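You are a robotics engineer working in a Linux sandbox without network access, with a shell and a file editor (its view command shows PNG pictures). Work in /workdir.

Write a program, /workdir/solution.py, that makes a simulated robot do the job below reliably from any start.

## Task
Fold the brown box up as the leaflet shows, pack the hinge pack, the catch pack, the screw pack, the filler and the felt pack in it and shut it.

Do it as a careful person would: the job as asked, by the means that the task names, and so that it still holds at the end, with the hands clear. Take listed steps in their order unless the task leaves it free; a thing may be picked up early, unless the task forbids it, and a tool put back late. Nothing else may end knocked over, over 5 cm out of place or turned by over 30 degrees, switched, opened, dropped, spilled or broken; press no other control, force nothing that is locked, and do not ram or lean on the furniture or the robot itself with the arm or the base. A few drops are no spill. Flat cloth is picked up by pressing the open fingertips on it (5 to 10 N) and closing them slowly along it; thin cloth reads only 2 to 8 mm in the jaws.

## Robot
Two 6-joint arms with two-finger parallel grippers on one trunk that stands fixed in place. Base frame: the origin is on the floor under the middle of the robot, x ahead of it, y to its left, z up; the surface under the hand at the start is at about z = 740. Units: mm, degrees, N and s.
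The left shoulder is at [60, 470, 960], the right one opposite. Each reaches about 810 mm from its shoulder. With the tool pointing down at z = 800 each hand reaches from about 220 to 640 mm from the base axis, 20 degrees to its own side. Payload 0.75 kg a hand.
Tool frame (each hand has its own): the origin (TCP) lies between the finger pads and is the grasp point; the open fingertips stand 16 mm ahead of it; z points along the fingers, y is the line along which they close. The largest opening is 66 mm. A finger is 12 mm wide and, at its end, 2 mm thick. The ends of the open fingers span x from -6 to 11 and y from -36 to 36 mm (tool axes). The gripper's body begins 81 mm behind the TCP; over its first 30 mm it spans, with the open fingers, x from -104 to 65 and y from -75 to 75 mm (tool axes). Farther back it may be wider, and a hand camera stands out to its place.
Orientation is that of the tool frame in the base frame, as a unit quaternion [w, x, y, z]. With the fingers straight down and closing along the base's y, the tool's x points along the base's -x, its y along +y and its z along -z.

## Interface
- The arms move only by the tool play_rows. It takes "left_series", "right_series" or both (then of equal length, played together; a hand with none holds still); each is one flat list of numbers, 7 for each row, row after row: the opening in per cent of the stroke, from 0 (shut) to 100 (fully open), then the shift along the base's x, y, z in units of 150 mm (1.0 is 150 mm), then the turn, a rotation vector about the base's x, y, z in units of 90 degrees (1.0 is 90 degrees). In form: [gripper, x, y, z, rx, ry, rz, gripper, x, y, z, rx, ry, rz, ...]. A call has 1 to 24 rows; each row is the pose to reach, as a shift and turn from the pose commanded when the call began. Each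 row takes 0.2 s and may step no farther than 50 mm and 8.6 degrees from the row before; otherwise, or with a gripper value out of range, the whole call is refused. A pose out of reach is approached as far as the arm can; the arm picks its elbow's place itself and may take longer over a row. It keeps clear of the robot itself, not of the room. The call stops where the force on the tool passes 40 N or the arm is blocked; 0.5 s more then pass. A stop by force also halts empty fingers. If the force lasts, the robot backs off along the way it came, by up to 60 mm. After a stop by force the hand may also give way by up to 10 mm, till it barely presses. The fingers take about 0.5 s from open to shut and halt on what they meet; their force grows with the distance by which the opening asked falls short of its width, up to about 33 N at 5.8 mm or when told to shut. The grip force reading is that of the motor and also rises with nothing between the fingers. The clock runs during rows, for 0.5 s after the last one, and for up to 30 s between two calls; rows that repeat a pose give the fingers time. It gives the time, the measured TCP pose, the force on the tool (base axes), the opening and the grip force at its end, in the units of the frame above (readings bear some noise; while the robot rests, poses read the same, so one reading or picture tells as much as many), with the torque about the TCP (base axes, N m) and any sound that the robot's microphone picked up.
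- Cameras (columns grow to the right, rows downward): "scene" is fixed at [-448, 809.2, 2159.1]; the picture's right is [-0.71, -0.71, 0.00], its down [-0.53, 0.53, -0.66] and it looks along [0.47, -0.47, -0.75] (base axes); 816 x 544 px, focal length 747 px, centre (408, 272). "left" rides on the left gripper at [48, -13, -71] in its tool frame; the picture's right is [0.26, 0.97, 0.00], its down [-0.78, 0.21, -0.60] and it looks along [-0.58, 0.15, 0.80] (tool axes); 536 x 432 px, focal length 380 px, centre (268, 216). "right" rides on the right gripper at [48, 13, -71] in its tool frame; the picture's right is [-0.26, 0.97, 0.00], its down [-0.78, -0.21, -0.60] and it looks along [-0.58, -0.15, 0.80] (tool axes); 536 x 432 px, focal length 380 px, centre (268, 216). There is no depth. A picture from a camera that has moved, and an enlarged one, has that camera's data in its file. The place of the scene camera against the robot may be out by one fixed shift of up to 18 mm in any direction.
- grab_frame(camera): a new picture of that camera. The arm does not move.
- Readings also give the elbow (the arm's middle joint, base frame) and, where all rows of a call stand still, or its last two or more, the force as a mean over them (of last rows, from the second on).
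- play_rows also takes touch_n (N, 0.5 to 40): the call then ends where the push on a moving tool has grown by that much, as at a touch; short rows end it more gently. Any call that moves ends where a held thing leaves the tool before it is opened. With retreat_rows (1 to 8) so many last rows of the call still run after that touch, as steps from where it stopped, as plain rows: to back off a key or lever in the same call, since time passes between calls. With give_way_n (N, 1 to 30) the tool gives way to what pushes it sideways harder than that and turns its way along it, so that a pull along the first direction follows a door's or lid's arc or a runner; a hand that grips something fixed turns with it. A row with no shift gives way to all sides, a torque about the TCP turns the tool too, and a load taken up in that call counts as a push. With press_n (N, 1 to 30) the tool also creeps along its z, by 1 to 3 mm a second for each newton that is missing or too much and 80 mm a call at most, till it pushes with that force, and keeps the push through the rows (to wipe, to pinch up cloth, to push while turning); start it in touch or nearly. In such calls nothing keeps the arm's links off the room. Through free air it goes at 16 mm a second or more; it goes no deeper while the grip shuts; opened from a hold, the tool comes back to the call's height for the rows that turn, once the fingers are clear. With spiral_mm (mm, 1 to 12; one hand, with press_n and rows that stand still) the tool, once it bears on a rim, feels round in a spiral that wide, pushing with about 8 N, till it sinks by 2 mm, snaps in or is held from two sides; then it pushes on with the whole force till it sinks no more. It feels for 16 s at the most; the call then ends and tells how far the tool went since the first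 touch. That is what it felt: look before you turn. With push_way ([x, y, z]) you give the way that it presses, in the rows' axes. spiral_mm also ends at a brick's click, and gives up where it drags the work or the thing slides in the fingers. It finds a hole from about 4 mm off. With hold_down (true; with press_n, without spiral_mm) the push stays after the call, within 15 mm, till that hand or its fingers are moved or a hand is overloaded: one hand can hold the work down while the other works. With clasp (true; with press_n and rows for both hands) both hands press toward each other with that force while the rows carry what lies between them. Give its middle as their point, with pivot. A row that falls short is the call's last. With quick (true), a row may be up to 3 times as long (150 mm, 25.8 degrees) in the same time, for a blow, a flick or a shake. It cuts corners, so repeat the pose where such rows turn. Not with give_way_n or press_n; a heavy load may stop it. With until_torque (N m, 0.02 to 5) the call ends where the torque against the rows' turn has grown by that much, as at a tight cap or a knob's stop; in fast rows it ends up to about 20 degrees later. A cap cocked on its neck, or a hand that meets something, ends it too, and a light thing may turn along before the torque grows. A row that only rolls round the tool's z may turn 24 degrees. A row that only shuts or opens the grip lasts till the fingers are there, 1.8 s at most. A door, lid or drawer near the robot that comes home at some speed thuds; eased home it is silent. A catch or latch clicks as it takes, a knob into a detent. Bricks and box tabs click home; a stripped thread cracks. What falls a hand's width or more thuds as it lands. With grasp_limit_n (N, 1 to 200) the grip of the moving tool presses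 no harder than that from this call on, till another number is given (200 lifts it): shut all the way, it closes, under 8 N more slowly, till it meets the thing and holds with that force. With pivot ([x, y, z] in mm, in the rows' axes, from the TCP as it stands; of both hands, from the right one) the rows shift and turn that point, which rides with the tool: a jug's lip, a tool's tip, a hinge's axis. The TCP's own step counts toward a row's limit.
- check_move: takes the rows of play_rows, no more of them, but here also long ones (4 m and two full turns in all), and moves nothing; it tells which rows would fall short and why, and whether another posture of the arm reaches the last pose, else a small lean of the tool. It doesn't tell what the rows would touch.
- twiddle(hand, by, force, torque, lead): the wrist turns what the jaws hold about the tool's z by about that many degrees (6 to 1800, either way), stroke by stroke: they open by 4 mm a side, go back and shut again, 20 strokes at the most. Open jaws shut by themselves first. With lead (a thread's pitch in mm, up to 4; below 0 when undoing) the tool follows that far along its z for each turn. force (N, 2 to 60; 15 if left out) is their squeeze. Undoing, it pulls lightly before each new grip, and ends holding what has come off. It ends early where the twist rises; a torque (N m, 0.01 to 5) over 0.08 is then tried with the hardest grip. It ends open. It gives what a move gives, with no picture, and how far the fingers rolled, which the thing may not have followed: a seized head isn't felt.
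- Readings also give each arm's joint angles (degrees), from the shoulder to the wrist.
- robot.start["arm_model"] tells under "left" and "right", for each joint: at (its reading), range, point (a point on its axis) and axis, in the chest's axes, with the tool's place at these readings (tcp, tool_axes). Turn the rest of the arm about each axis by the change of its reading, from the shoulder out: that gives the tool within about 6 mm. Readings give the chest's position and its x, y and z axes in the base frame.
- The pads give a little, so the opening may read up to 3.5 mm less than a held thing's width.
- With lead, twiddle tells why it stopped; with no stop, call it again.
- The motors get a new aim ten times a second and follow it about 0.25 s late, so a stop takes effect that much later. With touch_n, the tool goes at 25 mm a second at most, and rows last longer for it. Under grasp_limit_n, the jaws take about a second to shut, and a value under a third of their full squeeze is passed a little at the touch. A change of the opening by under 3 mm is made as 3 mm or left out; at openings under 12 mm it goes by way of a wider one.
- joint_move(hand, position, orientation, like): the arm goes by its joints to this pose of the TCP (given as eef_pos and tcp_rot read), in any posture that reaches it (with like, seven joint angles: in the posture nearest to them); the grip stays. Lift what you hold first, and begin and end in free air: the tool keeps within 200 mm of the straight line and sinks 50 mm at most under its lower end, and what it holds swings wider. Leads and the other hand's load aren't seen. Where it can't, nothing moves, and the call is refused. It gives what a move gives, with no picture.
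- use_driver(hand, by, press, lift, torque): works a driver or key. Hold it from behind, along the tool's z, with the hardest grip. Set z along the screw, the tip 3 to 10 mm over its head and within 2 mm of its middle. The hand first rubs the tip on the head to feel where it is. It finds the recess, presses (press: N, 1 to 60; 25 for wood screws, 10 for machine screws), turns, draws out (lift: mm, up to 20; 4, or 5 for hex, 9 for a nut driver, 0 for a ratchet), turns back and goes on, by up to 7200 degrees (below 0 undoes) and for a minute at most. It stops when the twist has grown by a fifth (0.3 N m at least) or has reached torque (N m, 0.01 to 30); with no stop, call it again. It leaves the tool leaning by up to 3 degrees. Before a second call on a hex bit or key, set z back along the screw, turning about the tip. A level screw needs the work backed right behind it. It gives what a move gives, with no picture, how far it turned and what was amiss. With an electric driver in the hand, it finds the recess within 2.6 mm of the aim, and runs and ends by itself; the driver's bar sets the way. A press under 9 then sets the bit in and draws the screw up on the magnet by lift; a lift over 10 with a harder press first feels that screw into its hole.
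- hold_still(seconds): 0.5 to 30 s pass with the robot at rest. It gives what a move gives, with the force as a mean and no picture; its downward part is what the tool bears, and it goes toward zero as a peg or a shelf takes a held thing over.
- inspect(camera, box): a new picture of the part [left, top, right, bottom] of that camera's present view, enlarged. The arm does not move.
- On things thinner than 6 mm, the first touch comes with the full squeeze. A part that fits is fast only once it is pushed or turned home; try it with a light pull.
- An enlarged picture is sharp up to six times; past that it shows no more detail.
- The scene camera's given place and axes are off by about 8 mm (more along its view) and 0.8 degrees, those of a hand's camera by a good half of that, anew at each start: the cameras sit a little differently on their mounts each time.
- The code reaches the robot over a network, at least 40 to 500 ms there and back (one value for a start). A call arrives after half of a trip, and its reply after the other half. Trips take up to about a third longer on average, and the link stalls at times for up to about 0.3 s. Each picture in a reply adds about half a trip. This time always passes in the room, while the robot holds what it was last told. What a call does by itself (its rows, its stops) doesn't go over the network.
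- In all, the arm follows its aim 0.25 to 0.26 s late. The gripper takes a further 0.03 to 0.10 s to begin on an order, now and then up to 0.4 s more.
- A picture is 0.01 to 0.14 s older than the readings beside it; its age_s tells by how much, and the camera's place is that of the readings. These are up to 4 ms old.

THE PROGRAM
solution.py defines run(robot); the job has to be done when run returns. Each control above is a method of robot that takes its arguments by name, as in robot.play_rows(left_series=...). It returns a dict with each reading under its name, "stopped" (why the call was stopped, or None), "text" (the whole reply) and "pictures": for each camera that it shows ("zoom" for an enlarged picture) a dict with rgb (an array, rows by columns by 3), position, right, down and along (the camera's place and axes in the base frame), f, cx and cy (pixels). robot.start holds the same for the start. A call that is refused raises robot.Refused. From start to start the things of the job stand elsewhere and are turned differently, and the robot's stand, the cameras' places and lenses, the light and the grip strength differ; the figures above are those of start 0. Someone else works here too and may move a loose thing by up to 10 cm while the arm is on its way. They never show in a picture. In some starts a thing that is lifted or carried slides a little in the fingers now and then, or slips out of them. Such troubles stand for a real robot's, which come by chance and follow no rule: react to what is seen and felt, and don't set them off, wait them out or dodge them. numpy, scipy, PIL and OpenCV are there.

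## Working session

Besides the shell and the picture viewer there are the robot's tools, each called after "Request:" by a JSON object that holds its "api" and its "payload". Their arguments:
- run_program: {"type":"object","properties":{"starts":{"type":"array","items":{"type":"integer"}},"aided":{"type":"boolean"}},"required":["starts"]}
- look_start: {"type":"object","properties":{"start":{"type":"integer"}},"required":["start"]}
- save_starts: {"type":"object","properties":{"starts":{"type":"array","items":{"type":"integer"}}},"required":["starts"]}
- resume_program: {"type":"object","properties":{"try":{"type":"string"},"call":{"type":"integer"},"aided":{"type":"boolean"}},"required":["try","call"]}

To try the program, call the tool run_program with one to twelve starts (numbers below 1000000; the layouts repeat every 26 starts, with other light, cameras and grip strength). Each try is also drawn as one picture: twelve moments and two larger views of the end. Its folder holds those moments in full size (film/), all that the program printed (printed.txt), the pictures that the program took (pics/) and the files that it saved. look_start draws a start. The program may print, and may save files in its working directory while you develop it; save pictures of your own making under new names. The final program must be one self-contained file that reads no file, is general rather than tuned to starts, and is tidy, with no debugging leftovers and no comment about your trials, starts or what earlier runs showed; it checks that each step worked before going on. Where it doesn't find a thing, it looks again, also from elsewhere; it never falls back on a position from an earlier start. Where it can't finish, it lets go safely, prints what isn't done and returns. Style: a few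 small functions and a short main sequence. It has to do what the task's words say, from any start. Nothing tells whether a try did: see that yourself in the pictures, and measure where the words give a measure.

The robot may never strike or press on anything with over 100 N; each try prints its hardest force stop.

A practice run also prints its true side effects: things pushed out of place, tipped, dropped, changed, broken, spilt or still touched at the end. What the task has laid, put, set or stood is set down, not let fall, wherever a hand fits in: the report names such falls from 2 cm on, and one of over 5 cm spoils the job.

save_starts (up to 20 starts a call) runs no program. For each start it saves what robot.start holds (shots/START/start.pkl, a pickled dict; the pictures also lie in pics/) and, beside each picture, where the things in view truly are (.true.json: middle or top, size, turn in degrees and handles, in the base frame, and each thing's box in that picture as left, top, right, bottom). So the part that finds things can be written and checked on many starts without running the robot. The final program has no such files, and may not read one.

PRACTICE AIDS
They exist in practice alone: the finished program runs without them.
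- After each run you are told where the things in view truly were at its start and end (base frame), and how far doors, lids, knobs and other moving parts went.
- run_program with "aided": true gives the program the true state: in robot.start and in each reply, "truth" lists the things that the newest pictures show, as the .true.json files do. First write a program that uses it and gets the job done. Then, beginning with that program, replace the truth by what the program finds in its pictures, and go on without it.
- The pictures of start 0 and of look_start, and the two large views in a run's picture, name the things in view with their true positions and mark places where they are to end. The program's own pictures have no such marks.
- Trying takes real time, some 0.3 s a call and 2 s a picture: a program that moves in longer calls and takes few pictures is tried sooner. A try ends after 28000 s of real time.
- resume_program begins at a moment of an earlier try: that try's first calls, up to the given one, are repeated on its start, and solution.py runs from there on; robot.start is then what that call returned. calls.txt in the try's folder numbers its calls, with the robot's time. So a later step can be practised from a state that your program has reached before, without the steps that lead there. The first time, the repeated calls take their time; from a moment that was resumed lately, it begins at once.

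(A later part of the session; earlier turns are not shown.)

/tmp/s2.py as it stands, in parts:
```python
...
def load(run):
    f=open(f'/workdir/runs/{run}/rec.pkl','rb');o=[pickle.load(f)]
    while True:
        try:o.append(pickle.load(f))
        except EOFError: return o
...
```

```bash
cd /workdir/dev; cat geom.py; echo ------; cat fake.py; echo ------; cat fk.sh; echo -----; cat an10.py; echo ------; cat an2.py; echo -----; cat an3.py; echo ----; cat lg.sh; echo ---; cat mont.py
```

```text
"""design-time clearance checks"""
from kin import *
exec(open('/workdir/dev/box.py').read())
from scipy.spatial import cKDTree
def boxpts(x,y,z,d=8):
    g=[np.linspace(a,b,max(2,int(abs(b-a)/d)+1)) for a,b in(x,y,z)];P=np.stack(np.meshgrid(*g,indexing='ij'),-1)
    m=np.ones(P.shape[:3],bool);m[1:-1,1:-1,1:-1]=0;return P[m]
def finger():
    P=[]
    for z in np.arange(16,-73,-3):
        x0=np.interp(z,[-72,-60,-55,16],[-19,-19,-26,-2]);x1=np.interp(z,[-72,-60,-50,-38,16],[20,20,29,24,10]);y0=np.interp(z,[-55,16],[6,0]);y1=np.interp(z,[-38,16],[24,2])
        P+=[(x,y,z) for x in np.linspace(x0,x1,5) for y in(y0,y1)]
    return np.array(P)
FING=finger()
big=boxpts((-22,22),(-22,22),(-13,13))@ry(25).T+[-89,0,-114]
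BODY={h:dict(rail=boxpts((-19,19),(-75,75),(-98,-72)),plate=boxpts((-38,30),(-25,25),(-132,-84)),big=np.r_[big,boxpts((-70,-38),(-10,10),(-130,-112))],cam=boxpts((44,64),(13*SIDE[h]-11,13*SIDE[h]+11),(-94,-71)),wrist=boxpts((-28,28),(-28,28),(-225,-132),12)) for h in SIDE}
def hand_parts(h,p,R,opening,q=None):
    d={k:v@R.T+p for k,v in BODY[h].items()}
    for s in(1,-1): d['f+' if s>0 else 'f-']=((FING+[0,opening/2,0])*[1,s,1])@R.T+p
    if q is not None:
        up=rz(SIDE[h]*q[0])@ry(q[1]);fo=up@ry(q[2]);d['fore']=boxpts((-22,22),(-32,32),(0,290),16)@fo.T+[60,-SIDE[h]*470,960]+up@[60,0,300]
    return d
def poly_dist(P,poly):
    a=np.array(poly,float);b=np.roll(a,-1,0);e=b-a;w=P[:,None,:2]-a;t=np.clip((w*e).sum(2)/(e*e).sum(1),0,1)
    d=np.linalg.norm(w-t[...,None]*e,axis=2).min(1);inside=(e[:,0]*w[...,1]-e[:,1]*w[...,0]>=0).all(1)
    return np.hypot(np.where(inside,0,d),P[:,2])-1.5
def box_clear(P,c,B,angles):
    P=(P-c)@B;return {n:poly_dist((P-t)@R,PANELS[n][3]).min() for n,(R,t) in panel_frames(angles).items()}
------
"""Kinematic stand-in for the robot: catches reach errors, near collisions and typos before a real try."""
import sys,pickle,json,numpy as np
sys.path.insert(0,'/workdir/dev')
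from geom import *
class Fake:
    class Refused(Exception): pass
    def __init__(s,n,g):
        s.start=pickle.load(open(f'/workdir/shots/{n}/start.pkl','rb'));s.start['truth']=json.load(open(f'/workdir/shots/{n}/pics/000_scene.true.json'))['things'];s.G=g;g['FAKE']=s
        s.P={h:(np.array(s.start[h+'_eef_pos']),Rot.from_quat(np.roll(s.start[h+'_tcp_rot'],-1)).as_matrix()) for h in SIDE};s.t=0;s.g={h:100 for h in SIDE};s.q={h:inverse(h,*s.P[h]) for h in SIDE};s.n=0;s.bot=None
    def reply(s):
        r=dict(s.start,text='clock',clock=s.t,pictures={});s.n+=1
        for h,(p,R) in s.P.items():
            r[h+'_eef_pos']=list(p);r[h+'_tcp_rot']=list(np.roll(Rot.from_matrix(R).as_quat(),1));r[h+'_joint angles']=list(np.insert(s.q[h],2,0));r[h+'_opening']=s.g[h]*.66
        return r
    def play_rows(s,left_series=None,right_series=None,**k):
        for h,x in(('left',left_series),('right',right_series)):
            if not x: continue
            x=np.reshape(x,(-1,7));p0,R0=s.P[h];assert len(x)<=24
            for r in x:
                p,R=p0+150*r[1:4],Rot.from_rotvec(r[4:]*np.pi/2).as_matrix()@R0;pp,RR=s.P[h]
                assert np.linalg.norm(p-pp)<=50 and np.degrees(Rot.from_matrix(R@RR.T).magnitude())<=8.6,'row too long'
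                q=nearest(h,p,R,s.q[h])
                if q is None or np.abs(q-s.q[h]).max()>25: print('JOINTS',s.n,h,s.q[h],q)
                s.P[h]=(p,R);s.g[h]=r[0];s.q[h]=s.q[h] if q is None else q
        s.t+=.2*len(left_series or right_series)/7+.7;return s.reply()
    def joint_move(s,hand,position,orientation,like=None):
        s.P[hand]=(np.array(position),Rot.from_quat(np.roll(orientation,-1)).as_matrix());s.q[hand]=nearest(hand,*s.P[hand],np.delete(like,2));s.t+=3;return s.reply()
    def hold_still(s,seconds): s.t+=seconds;return s.reply()
    def grab_frame(s,camera): return dict(truth=s.start['truth'],pictures={camera:s.start['pictures'][camera]})
    def inspect(s,camera,box): return s.grab_frame(camera)
    def check(s,b,rows,tag):
        """rows: per hand list of (p,R,g,f); prints the least clearances"""
        low={}
        def note(k,v): low[k]=min(low.get(k,1e9),v)
        n=max(map(len,rows.values()));q={h:b.arm[h].q for h in SIDE}
        for i in range(n):
            parts={}
            for h in SIDE:
                p,R,g,f=rows[h][i] if h in rows else (*b.arm[h].aim,b.arm[h].grip,0)
                qq=nearest(h,p-b.arm[h].shift,R,q[h])
                if qq is None: print('UNREACHABLE',tag,h,p,inverse(h,p,R));continue
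                q[h]=qq;parts[h]=hand_parts(h,p,R,g*.66,qq)
                if h in rows: note(h[0]+' joints',margin(qq));note(h[0]+' sing',abs(qq[4]))
                for k,P in parts[h].items():
                    if h in rows:
                        if k[0]!='f' or k=='fore': note(f'{h[0]} {k} table',P[:,2].min()-740)
                        note(f'{h[0]} {k} platform',np.hypot(np.maximum(P[:,0]-170,0),np.maximum(P[:,2]-833,0)).min()-10)
                    for A in ([b.angles] if i<n-1 else [b.angles,b.next_angles]) if i in(0,n-1) or b.angles==b.next_angles else []:
                        if i==n-1 and A is b.angles and b.angles!=b.next_angles: continue
                        for nme,d in box_clear(P,b.c,b.B,A).items():
                            if not(k in('f+','f-') and nme=='base'): note(f'{h[0]} {k} {nme}',d)
            if len(parts)==2:
                T=cKDTree(np.vstack(list(parts['left'].values())));note('hands',T.query(np.vstack(list(parts['right'].values())))[0].min()-15)
        bad={k:round(v) for k,v in low.items() if v<(3 if ' f+' in k or ' f-' in k else 8)}
        if bad: print(s.n,tag,bad)
if __name__=='__main__':
    g={};exec(compile(open('/workdir/solution.py').read(),'solution.py','exec'),g);f=Fake(int(sys.argv[1]),g)
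    import os;os.makedirs('/tmp/fk',exist_ok=True);os.chdir('/tmp/fk');g['run'](f);print('fake ok',f.t,f.n)
------
#!/bin/bash
# dry run; hides clearances that only involve fingers against card
cd /workdir/dev; python3 fake.py ${1:-1} 2>&1 | python3 -c "
import sys,re
for l in sys.stdin:
    m=re.sub(r'[\"\x27]. f[+-] (\([^)]*\)|front|top|inner|back|lid|flap)[\"\x27]: -?\d+,? ?','',l)
    if not m.strip().endswith('{}'): print(m,end='')
"
-----
from an9 import *
import glob,os
def grav(h,q):
    """gravity torque on each joint from unit loads: upper arm, forearm, hand"""
    s=SIDE[h];up=rz(s*q[0])@ry(q[1]);fo=up@ry(q[2]);R=fo@rz(s*q[3])@ry(q[4]);R6=R@rz(s*q[5])
    e=up@[60,0,300];w=e+300*fo[:,2];ms=[(e*.6,.8),(e+(w-e)*.6,.9),(w+R6@[-8,0,75],.95)]
    ax=[None,up[:,1],up[:,1],s*fo[:,2],R[:,1],s*R[:,2]];org=[None,0*e,e,w,w,w];t=np.zeros(6)
    for j in range(1,6):
        for p,m in ms[min(j-1,2):]: t[j]+=np.cross(p-org[j],[0,0,-9.81*m])@ax[j]/1000
    return t
if __name__=='__main__':
    rows=[];seen=set()
    for f in sorted(glob.glob('/workdir/runs/*/rec.pkl')):
        run=f.split('/')[-2];bad=set()
        for d in series(run):
            h=d['h']
            if d['n']=='joint_move' and d['cmd'] is not None and np.abs(d['q']-d['q0']).max()>1: bad.discard(h)
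            if d['stop']: bad|={'left','right'}
            key=(h,d['t'],tuple(d['q']))
            if key in seen or h in bad or not d['moved'] or len(d['cmd'])<3 or forward(h,d['q'])[0][2]<775 or np.linalg.norm(d['F'])>6: continue
            seen.add(key);c=d['cmd'];g=grav(h,d['q'])
            for j in range(6):
                v=np.diff(c[-3:,j])
                if (v>.1).all() and c[-1,j]-c[:,j].min()>3.5 or (v<-.1).all() and c[:,j].max()-c[-1,j]>3.5: rows.append((int(run[:3]),int(run.split('start')[1]),SIDE[h],j,np.sign(v[-1]),abs(v[-1]),g[j],d['q'][j]-c[-1,j]))
    D=np.array(rows);np.save('/tmp/lag.npy',D)
    for st in np.unique(D[:,1]):
      for s in(-1,1):
        for j in range(6):
            for w in(-1,1):
                X=D[(D[:,1]==st)&(D[:,2]==s)&(D[:,3]==j)&(D[:,4]==w)]
                if len(X)<6: continue
                A=np.c_[np.ones(len(X)),X[:,6],X[:,5]];k=np.ones(len(X),bool)
                for it in range(4): x=np.linalg.lstsq(A[k],X[k,7],rcond=None)[0];r=X[:,7]-A@x;k=abs(r)<max(3*np.median(abs(r)),.05)
                print(int(st),int(s),j,int(w),len(X),'coef',x,'mad %.2f raw %.2f'%(np.median(abs(r)),np.median(abs(X[:,7]-np.median(X[:,7])))),'g',X[:,6].min().round(2),X[:,6].max().round(2))
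------
from kin import *
exec(open('base.py').read())
import cv2
from scipy.optimize import least_squares
from scipy.ndimage import map_coordinates
np.set_printoptions(suppress=True,precision=1,linewidth=200)
# half outline, counter-clockwise (card on the left of travel)
def segs_from(V):
    S=[]
    for poly in V:
        for a,b in zip(poly[:-1],poly[1:]):
            S.append((a,b));S.append(((-b[0],b[1]),(-a[0],a[1])))
    return np.array(S,float)
V=[[(0,-213.5),(40,-213.5)],[(42,-216.5),(72,-216.5)],[(74,-213.5),(96.5,-213.5),(99.5,-156)],
   [(105,-159),(143.5,-159),(153.3,-140),(153.3,-101)],[(155,-100),(155,100)],[(153.3,101),(153.3,139),(143.5,158),(105,158)],
   [(142,211),(142,322),(98,339.5)],[(92,349),(80,392),(0,392)],
   [(38,-94.5),(74,-94.5)][::-1],[(74,-98.5),(38,-98.5)][::-1]]
V[-2]=[(38,-94.5),(74,-94.5)];V[-1]=[(74,-98.5),(38,-98.5)]
S=segs_from(V)
def samples(S,step=4):
    P=[];N=[];I=[]
    for i,(a,b) in enumerate(S):
        L=np.linalg.norm(b-a);t=(b-a)/L;n=max(2,int(L/step))
        for f in np.linspace(2,L-2,n): P.append(a+t*f);N.append([t[1],-t[0]]);I.append((i,f/L))
    return np.array(P),np.array(N),np.array(I)
def proj(P,pos,Rc,cam):
    d=(P-pos)@Rc
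    return np.stack([cam['cx']+cam['f']*d[:,0]/d[:,2]-.5,cam['cy']+cam['f']*d[:,1]/d[:,2]-.5],1),d[:,2]
def camR(cam):
    u,s,vt=np.linalg.svd(np.array([cam['right'],cam['down'],cam['along']]).T);return u@vt
def edges(F,ok,x,n,rad):
    t=np.arange(-rad-3,rad+3.01,.5)
    X=x[:,None]+n[:,None]*t[None,:,None]
    f=map_coordinates(F,[X[...,1],X[...,0]],order=1,mode='nearest');o=map_coordinates(ok,[X[...,1],X[...,0]],order=0,cval=0)
    cr=(f[:,:-1]>.5)&(f[:,1:]<=.5)&(o[:,1:]>0)&(o[:,:-1]>0)
    cost=np.where(cr,np.abs(t[:-1]),1e3);k=cost.argmin(1);i=np.arange(len(x))
    good=cost[i,k]<=rad
    off=t[k]+.5*(f[i,k]-.5)/np.maximum(f[i,k]-f[i,k+1],1e-6)
    return off,good
def feat(rgb):
    a=rgb.astype('f4');F=a[...,0]-.58*a[...,2]
    card=(a[...,0]>1.35*a[...,2])&(a[...,0]>90)&(a[...,0]>1.08*a[...,1])
    c=cv2.erode(card.astype('u1'),np.ones((5,5))).astype('f4')
    lev=cv2.GaussianBlur(F*c,(0,0),6)/np.maximum(cv2.GaussianBlur(c,(0,0),6),1e-4)
    lev=np.where(lev>30,lev,100)
    return F/lev
if __name__=='__main__':
    out=[]
    for run in ['004_start4','004_start1']:
        L=pickle.load(open(f'../runs/{run}/log.pkl','rb'))
        pics=[(i,e) for i,e in enumerate(L) if e['kind']=='pic']
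        T={t['name']:t for i,e in pics for t in e['truth']}
        c=np.array(T['brown box']['centre'][:2]);v=np.array(T['brown box lid flap']['centre'][:2])-T['brown box inner wall']['centre'][:2];yaw=np.degrees(np.arctan2(-v[0],v[1]))
        B=rz(yaw);print(c,yaw)
        mask={h:cv2.erode((np.max([e['pic']['rgb'].max(2) for i,e in pics if e['cam']==h],0)>115).astype('u1'),np.ones((9,9))) for h in HANDS}
        P2,N2,I=samples(S)
        P=np.c_[P2,np.zeros(len(P2))]@B.T+[*c,742.8];N=np.c_[N2,np.zeros(len(P2))]@B.T
        for i,e in pics:
            cam=e['pic'];h=e['cam'];F=feat(cam['rgb']);R0=camR(cam);p0=np.array(cam['position']);w=np.zeros(6)
            tcp=np.array(e['read'][h+'_eef_pos'])
            def pose(w):
                D=Rot.from_rotvec(np.radians(w[3:])).as_matrix();return tcp+w[:3]+D@(p0-tcp),D@R0
            for rad in [45,35,25,15,10,6,4,3,2]:
                x,d=proj(P,*pose(w),cam);n=proj(P+N,*pose(w),cam)[0]-x;n/=np.linalg.norm(n,axis=1)[:,None]
                tg=proj(P+np.cross([0,0,1],N),*pose(w),cam)[0]-x;tg/=np.linalg.norm(tg,axis=1)[:,None];n2=np.c_[tg[:,1],-tg[:,0]];n=n2*np.sign((n2*n).sum(1))[:,None]
                off,g=edges(F,mask[h],x,n,rad);g&=d>20
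                y=(x+n*off[:,None])[g]
                r=least_squares(lambda w:np.r_[((proj(P[g],*pose(w),cam)[0]-y)*n[g]).sum(1),w[:3]/15,w[3:]/5],w,loss='cauchy',f_scale=max(rad/5,.5));w=r.x
            res=r.fun[:-6];sd=np.sqrt(np.diag(np.linalg.inv(r.jac.T@r.jac)))*.5
            Rt=quat(e['read'][h+'_tcp_rot'])
            q=np.array(e['read'][h+'_joint angles'])[[0,1,3,4,5,6]]
            A=rz(SIDE[h]*q[0])
            print(run[-1],h[0],g.sum(),'%.2f'%np.median(abs(res)),'arm frame',A.T@w[:3],A.T@w[3:],'sd',sd[:3].max().round(1),q.round())
            out.append(dict(run=run,h=h,q=q,w=w,B=B,c=c,I=I[g],y=y,n=n[g],cam={k:v for k,v in cam.items() if k!='rgb'},read=e['read'],cmd=e['cmd'][h],pose=pose(w),res=res,qprev=np.array(L[i-3]['read'][h+'_joint angles'])[[0,1,3,4,5,6]]))
    pickle.dump(out,open('/tmp/fits.pkl','wb'))
-----
from an2 import *
np.set_printoptions(suppress=True,precision=2,linewidth=200)
F=pickle.load(open('/tmp/fits.pkl','rb'))
F=[f for f in F if np.abs(f['w'][:3]).max()<13 and len(f['y'])>80]
def rv(x): return Rot.from_rotvec(np.radians(x)).as_matrix()
# outline residuals per segment (mm, outward)
import collections
acc=collections.defaultdict(list)
for f in F:
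    i=f['I'][:,0].astype(int);P2=S[i,0]+(S[i,1]-S[i,0])*f['I'][:,1:];f['P']=np.c_[P2,np.zeros(len(P2))]@f['B'].T+[*f['c'],742.8]
    x,d=proj(f['P'],*f['pose'],f['cam'])
    for a,r,dd in zip(i,f['res'],d): acc[a].append(-r*dd/380)
for a in sorted(acc): print(S[a].ravel(),len(acc[a]),np.median(acc[a]).round(2),end=' | ' if a%2==0 else '\n')
def grav(h,q):
    s=SIDE[h];up=rz(s*q[0])@ry(q[1]);fo=up@ry(q[2]);R=fo@rz(s*q[3])@ry(q[4])
    e=up@[60,0,300];w=e+300*fo[:,2];ms=[(e/2,.8),((e+w)/2,.8),(w+100*R[:,2],1.0)]
    ax=[None,up[:,1],up[:,1],s*fo[:,2],R[:,1],None];org=[None,0*e,e,w,w,None];t=np.zeros(6)
    for j in (1,2,3,4):
        for p,m in ms[min(j-1,2):]: t[j]+=np.cross(p-org[j],[0,0,-9.81*m])@ax[j]/1000
    return t
def model(f,x,use):
    h=f['h'];q=f['q'];p0=np.array(f['read'][h+'_eef_pos']);R0=quat(f['read'][h+'_tcp_rot'])
    cp=R0.T@(f['cam']['position']-p0);cR=R0.T@camR(f['cam'])
    dq=x[:6]*('j' in use)+x[21:27]*grav(h,q)*('g' in use)+x[27:33]*np.sign(q-f['qprev'])*('k' in use)
    pa,Ra=forward(h,q);pb,Rb=forward(h,q+dq)
    p=p0+pb-pa+x[6:9]*('t' in use);R=Rb@Ra.T@R0
    if 'b' in use: R=rv(x[9:12])@R
    if 'a' in use: A=rz(SIDE[h]*q[0]);R=A@rv(x[18:21])@A.T@R
    return p+R@(cp+x[12:15]),R@rv(x[15:18])@cR
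for run in ['004_start4','004_start1']:
  for h in HANDS:
    G=[f for f in F if f['run']==run and f['h']==h]
    for use in ['tb','ta','jt','jtb','jtbg','jtbgk']:
        def res(x): 
            return np.concatenate([((proj(f['P'][::4],*model(f,x,use),f['cam'])[0]-f['y'][::4])*f['n'][::4]).sum(1) for f in G]+[x*.3])
        r=least_squares(res,np.zeros(33),loss='soft_l1');x=r.x
        print(run[-1],h[0],len(G),use,'rms px %.2f'%np.sqrt(np.mean(r.fun[:-33]**2)),*[f'{n}{x[a:b]}' for n,a,b in [('j',0,6),('t',6,9),('b',9,12),('a',18,21),('c',12,18),('g',21,27),('k',27,33)] if n in use+'c'])
----
#!/bin/bash
# newest run's log from a pattern on; repeats of box pose and angles are dropped
cd /workdir; d=${2:-$(ls -d runs/* | tail -1)}; echo $d $(tail -1 $d/calls.txt)
python3 - "$d" "${1:-.}" <<'P'
import sys,re
old={};on=False
for l in open(sys.argv[1]+'/log.txt'):
    l=l.rstrip();on=on or re.search(sys.argv[2],l)
    m=re.search(r'\[\d+\.0, -?\d+\.0, \d+\.0\] \S+ t\d+',l)
    if m:
        if old.get('box')==m[0]: l=l.replace(m[0],'')
        old['box']=m[0]
    for k,v in re.findall(r' ([a-z]+)=(-?[\d.]+)',l):
        if abs(old.get(k,0)-float(v))<.6: l=l.replace(f' {k}={v}','')
        else: old[k]=float(v)
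    if on: print(re.sub(r' +',' ',re.sub(r'(\d)\.0?(?!\d)',r'\1',l)).replace('[ ','[').replace(' ]',']').replace(' t0','')[:230])
P
grep -A30 Traceback $d/printed.txt | tail -3
---
import sys
from PIL import Image, ImageDraw
def mont(files,out='/tmp/a.png',cols=2,scale=1.0,crop=None):
    ims=[Image.open(f).convert('RGB') for f in files]
    if crop: ims=[i.crop(crop) for i in ims]
    w=int(max(i.size[0] for i in ims)*scale);h=int(max(i.size[1] for i in ims)*scale)
    M=Image.new('RGB',(w*cols,h*((len(ims)+cols-1)//cols)))
    for k,i in enumerate(ims):
        i=i.resize((int(i.size[0]*scale),int(i.size[1]*scale)),Image.LANCZOS)
        ImageDraw.Draw(i).text((3,3),files[k].split('/')[-1],fill=(255,255,0))
        M.paste(i,((k%cols)*w,(k//cols)*h))
    M.save(out)
if __name__=='__main__':
    a=sys.argv[1:]
    mont(a[2:],cols=int(a[0]),scale=float(a[1]))
```

```bash
cd /workdir; ls shots/1 shots/1/pics runs/034_start1 runs/034_start1/film; python3 -c "
import json
d=json.load(open([__import__('glob').glob('shots/1/pics/*scene.true.json')][0][0]))
for t in (d if isinstance(d,list) else d.get('things',d)): print(t)
"; tail -5 runs/034_start1/calls.txt | cut -c1-300; tail -22 runs/034_start1/log.txt | cut -c1-330
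```

```text
runs/034_start1:
calls.txt
film
film.png
log.txt
pics
printed.txt
rec.pkl
solution.py

runs/034_start1/film:
00_331s.png
01_331s.png
02_349s.png
03_349s.png
04_349s.png
05_349s.png
06_368s.png
07_368s.png
08_368s.png
09_368s.png
10_376s.png
11_376s.png

shots/1:
pics
start.pkl

shots/1/pics:
000_left.json
000_left.png
000_left.true.json
000_right.json
000_right.png
000_right.true.json
000_scene.json
000_scene.png
000_scene.true.json
{'name': 'brown box', 'centre': [407.0, 13.0, 741.0], 'size': [203.0, 203.0, 3.0], 'yaw': 170.0, 'tilt': 0, 'foot_top_z': [740.0, 743.0], 'box': [322, 281, 460, 394]}
{'name': 'hinge pack', 'centre': [354.0, 287.0, 750.0], 'size': [78.0, 46.0, 20.0], 'yaw': 129.0, 'tilt': 0, 'foot_top_z': [740.0, 760.0], 'box': [229, 391, 279, 442]}
{'name': 'brown box inside', 'top': [407.0, 12.0, 743.0], 'size': [176.0, 166.0], 'yaw': 170.0}
{'name': 'catch pack', 'centre': [364.0, -473.0, 750.0], 'size': [70.0, 44.0, 20.0], 'yaw': -135.0, 'tilt': 0, 'foot_top_z': [740.0, 760.0], 'box': [599, 241, 640, 271]}
{'name': 'screw pack', 'centre': [477.0, 304.0, 750.0], 'size': [60.0, 40.0, 20.0], 'yaw': -156.0, 'tilt': 0, 'foot_top_z': [740.0, 760.0]}
{'name': 'filler', 'centre': [455.0, -459.0, 750.0], 'size': [50.0, 50.0, 20.0], 'yaw': 169.0, 'tilt': 0, 'foot_top_z': [740.0, 760.0], 'box': [573, 217, 599, 241]}
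{'name': 'felt pack', 'centre': [325.0, -393.0, 749.0], 'size': [56.0, 36.0, 18.0], 'yaw': 177.0, 'tilt': 0, 'foot_top_z': [740.0, 758.0], 'box': [582, 268, 615, 300]}
{'name': 'brown box lid', 'centre': [361.0, -234.0, 741.0], 'moves': 'turns', 'axis': [-0.98, 0.18, 0.0], 'pivot': [379.0, -139.0, 741.0], 'now': 0.0, 'shut_open': [90.0, 0.0], 'box': [452, 255, 587, 356]}
{'name': 'brown box right side', 'centre': [281.0, 37.0, 741.0], 'moves': 'turns', 'axis': [0.18, 0.98, 0.0], 'pivot': [307.0, 32.0, 741.0], 'now': 0.0, 'shut_open': [90.0, 0.0], 'box': [349, 365, 468, 420]}
{'name': 'brown box right lid wing', 'centre': [245.0, -216.0, 741.0], 'handles': [[227.0, -225.0, 741.0]], 'moves': 'turns', 'axis': [0.18, 0.98, 0.0], 'pivot': [266.0, -216.0, 741.0], 'now': 0.0, 'shut_open': [90.0, 0.0], 'box': [491, 332, 584, 369]}
{'name': 'brown box right front ear', 'centre': [304.0, 162.0, 741.0], 'handles': [[313.0, 183.0, 741.0]], 'moves': 'turns', 'axis': [0.98, -0.18, 0.0], 'pivot': [298.0, 133.0, 741.0], 'now': -0.0, 'shut_open': [90.0, 0.0], 'box': [315, 395, 356, 425]}
{'name': 'brown box back wall', 'centre': [384.0, -113.0, 741.0], 'moves': 'turns', 'axis': [-0.98, 0.18, 0.0], 'pivot': [389.0, -87.0, 741.0], 'now': -0.0, 'shut_open': [90.0, 0.0], 'box': [425, 275, 489, 365]}
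{'name': 'brown box lid flap', 'centre': [340.0, -350.0, 741.0], 'handles': [[337.0, -365.0, 741.0]], 'moves': 'turns', 'axis': [-0.98, 0.18, 0.0], 'pivot': [344.0, -329.0, 741.0], 'now': 0.0, 'shut_open': [90.0, 0.0], 'box': [545, 256, 604, 328]}
{'name': 'brown box left lid wing', 'centre': [477.0, -259.0, 741.0], 'handles': [[490.0, -274.0, 741.0]], 'moves': 'turns', 'axis': [-0.18, -0.98, 0.0], 'pivot': [457.0, -252.0, 741.0], 'now': 0.0, 'shut_open': [90.0, 0.0], 'box': [454, 242, 540, 276]}
{'name': 'brown box right back ear', 'centre': [258.0, -89.0, 741.0], 'handles': [[258.0, -112.0, 741.0]], 'moves': 'turns', 'axis': [-0.98, 0.18, 0.0], 'pivot': [263.0, -60.0, 741.0], 'now': 0.0, 'shut_open': [90.0, 0.0], 'box': [459, 358, 498, 389]}
{'name': 'brown box front wall', 'centre': [430.0, 139.0, 741.0], 'moves': 'turns', 'axis': [0.98, -0.18, 0.0], 'pivot': [426.0, 113.0, 741.0], 'now': -0.0, 'shut_open': [90.0, 0.0], 'box': [294, 305, 347, 403]}
190 371.4 s play_rows
191 373.0 s play_rows
192 374.2 s play_rows
193 375.5 s play_rows
194 375.6 s inspect
down 26 r tip [ 75.  -96.7  58.8] err [1.  0.3 0.8] F [-0.  2. 24.] op 0.0 25.6 [418.0, -7.0, 744.0] 176.0 t1 iw=110.6 wt=69.5 fw=90.0 rfe=89.6 rs=88.3 ls=88.3 lbe=87.9
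down 34 r tip [ 74.8 -96.4  58.4] err [0.8 0.6 0.4] F [-0.  1. 28.] op 0.0 25.6 [418.0, -7.0, 743.0] 176.0 t1 iw=107.9 wt=72.3 fw=90.0 rfe=89.6 rs=88.4 ls=88.4 lbe=87.9
down 42 r tip [ 74.7 -95.6  57.7] err [ 0.7  1.4 -0.3] F [-1.  3. 30.] op 0.0 25.8 [418.0, -6.0, 743.0] 176.0 t1 iw=101.8 wt=78.6 fw=90.3 rfe=89.9 rs=88.8 ls=88.7 lbe=87.9
raw 0 0 {'grasp_limit_n': 200} None l tip [  3.4 -99.4  28. ] err [-3.4  6.2  8.8] F [ 1. -2. -2.] op 8.4 32.9 [418.0, -6.0, 743.0] 176.0 t1 iw=100.9 wt=79.5 fw=90.4 rfe=90.0 rs=88.8 ls=88.8 lbe=87.9
['heard: click, click']
raw 0 20 {} None l tip [  3.6 -98.6  28.2] err [-3.1  7.   8.9] F [ 1. -1. -1.] op 13.4 0.1 [418.0, -6.0, 742.0] 176.0 t0 wt=84.7 iw=94.5 fw=90.4 rfe=89.9 rs=89.0 ls=89.0 lbe=87.9
[]
raw 0 30 {} None l tip [  3.3 -98.4  28.7] err [-3.4  7.2  9.4] F [ 1. -2. -0.] op 19.3 0.2 [418.0, -6.0, 742.0] 176.0 t0 wt=89.5 iw=89.7 fw=90.4 rfe=90.0 rs=89.2 ls=89.2 lbe=87.9
[]
raw 0 0 {'grasp_limit_n': 15} None l tip [  3.  -99.   29.3] err [-3.7  6.6 10.1] F [ 0. -2.  0.] op 8.8 16.4 [418.0, -7.0, 742.0] 176.0 t0 wt=90.1 iw=90.5 fw=90.4 rfe=90.0 rs=89.3 ls=89.3 rbe=85.5
[]
unloaded r tip [ 75.6 -95.8  55.9] err [ 1.6  1.2 -2.1] F [0. 7. 4.] op 0.0 26.4 [418.0, -7.0, 741.0] 176.0 t0 wt=90.1 iw=90.4 fw=90.1 rfe=89.7 rs=89.3 ls=89.3 rbe=85.5
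up12 r tip [ 76.1 -93.5  60.7] err [ 2.1  3.5 -9.3] F [-1. -2. -3.] op 0.0 25.8 [417.0, -7.0, 742.0] 176.0 t0 wt=90.1 iw=90.4 fw=90.2 rfe=89.7 rs=89.3 ls=89.3 rbe=85.5
opened r tip [ 75.1 -93.7  65.3] err [ 1.1  3.3 -4.7] F [-0. -0. -1.] op 19.9 0.0 [417.0, -8.0, 742.0] 176.0 t0 wt=90.1 iw=90.4 fw=90.2 rfe=89.8 rs=89.3 ls=89.3 rbe=85.5
up r tip [ 74.7 -95.8 113.5] err [ 0.7  1.2 -6.5] F [ 1.  1. -2.] op 19.9 0.1 [417.0, -8.0, 742.0] 176.0 t0 wt=90.1 iw=90.4 fw=90.1 rfe=89.7 rs=89.3 ls=89.3 rbe=85.5
raw 0 45 {'grasp_limit_n': 200} None l tip [  3.  -94.7  31.3] err [-3.7 10.9 12.1] F [-2.  3. -1.] op 29.8 0.1 [419.0, -12.0, 741.0] 176.0 t0 wt=88.6 iw=90.6 fw=89.5 rfe=89.6 rbe=85.4 rs=89.3 ls=89.3
[]
raw 45 45 {} None l tip [  6.1 -98.2  62.3] err [-0.6  7.4 43.1] F [ 0.  1. -2.] op 29.8 0.0 [419.0, -12.0, 741.0] 176.0 t0 wt=88.6 fw=89.5 iw=90.6 rfe=89.6 rbe=85.4 rs=89.3 ls=89.3
[]
raw 45 45 {} None l tip [  3.4 -96.9 107.9] err [-3.3  8.7 88.7] F [ 1.  0. -2.] op 29.8 0.1 [419.0, -12.0, 741.0] 176.0 t0 wt=88.6 iw=90.6 fw=89.5 rfe=89.6 rbe=85.4 rs=89.3 ls=89.3
[]
up l tip [  3.4 -96.9 107.9] err [-3.3  8.7 88.7] F [ 1.  0. -2.] op 29.8 0.1 [419.0, -12.0, 741.0] 176.0 t0 wt=88.6 iw=90.6 fw=89.5 rfe=89.6 rbe=85.4 rs=89.3 ls=89.3
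```

View /workdir/start0/pics/000_scene.png

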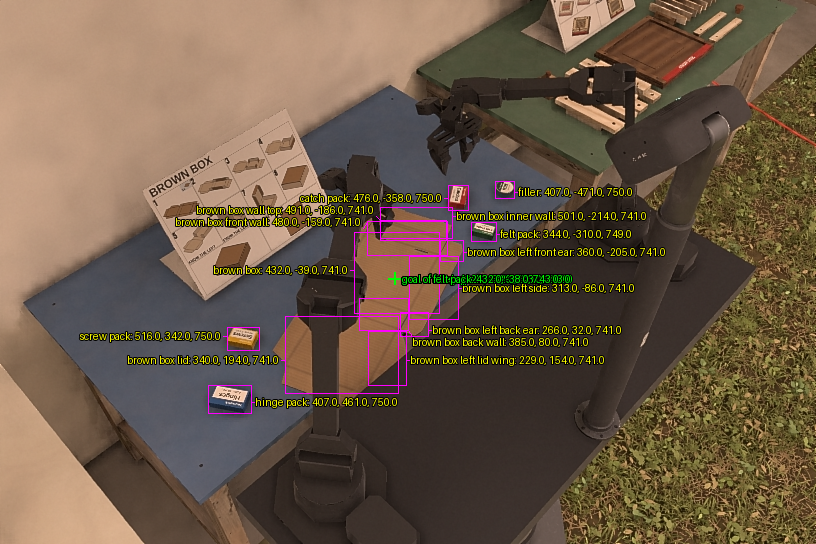

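```bash
cd /workdir; ls runs/034_start1/pics | tail; ls pics; ls runs/002*/pics | head -20; grep -n "leaflet" -r runs/002*/solution.py | head
```

```text
226_zoom.json
226_zoom.png
237_zoom.json
237_zoom.png
000_left.json
000_left.png
000_right.json
000_right.png
000_scene.json
000_scene.png
001_zoom.json
001_zoom.png
002_zoom.json
002_zoom.png
003_zoom.json
003_zoom.png
004_zoom.json
004_zoom.png
005_zoom.json
005_zoom.png
006_zoom.json
006_zoom.png
```

View /workdir/runs/034_start1/film/11_376s.png

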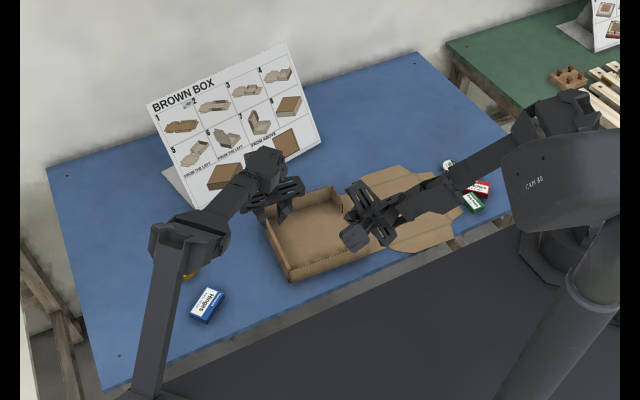

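```bash
cd /workdir; python3 dev/mont.py 3 0.62 runs/002*/pics/00[1-6]_zoom.png; ls runs/002*/pics runs/003*/pics | head -60
```

```text
runs/002_start3/pics:
000_left.json
000_left.png
000_right.json
000_right.png
000_scene.json
000_scene.png
001_zoom.json
001_zoom.png
002_zoom.json
002_zoom.png
003_zoom.json
003_zoom.png
004_zoom.json
004_zoom.png
005_zoom.json
005_zoom.png
006_zoom.json
006_zoom.png

runs/003_start4/pics:
000_left.json
000_left.png
000_right.json
000_right.png
000_scene.json
000_scene.png
004_left.json
004_left.png
006_right.json
006_right.png
007_scene.json
007_scene.png
010_left.json
010_left.png
011_right.json
011_right.png
```

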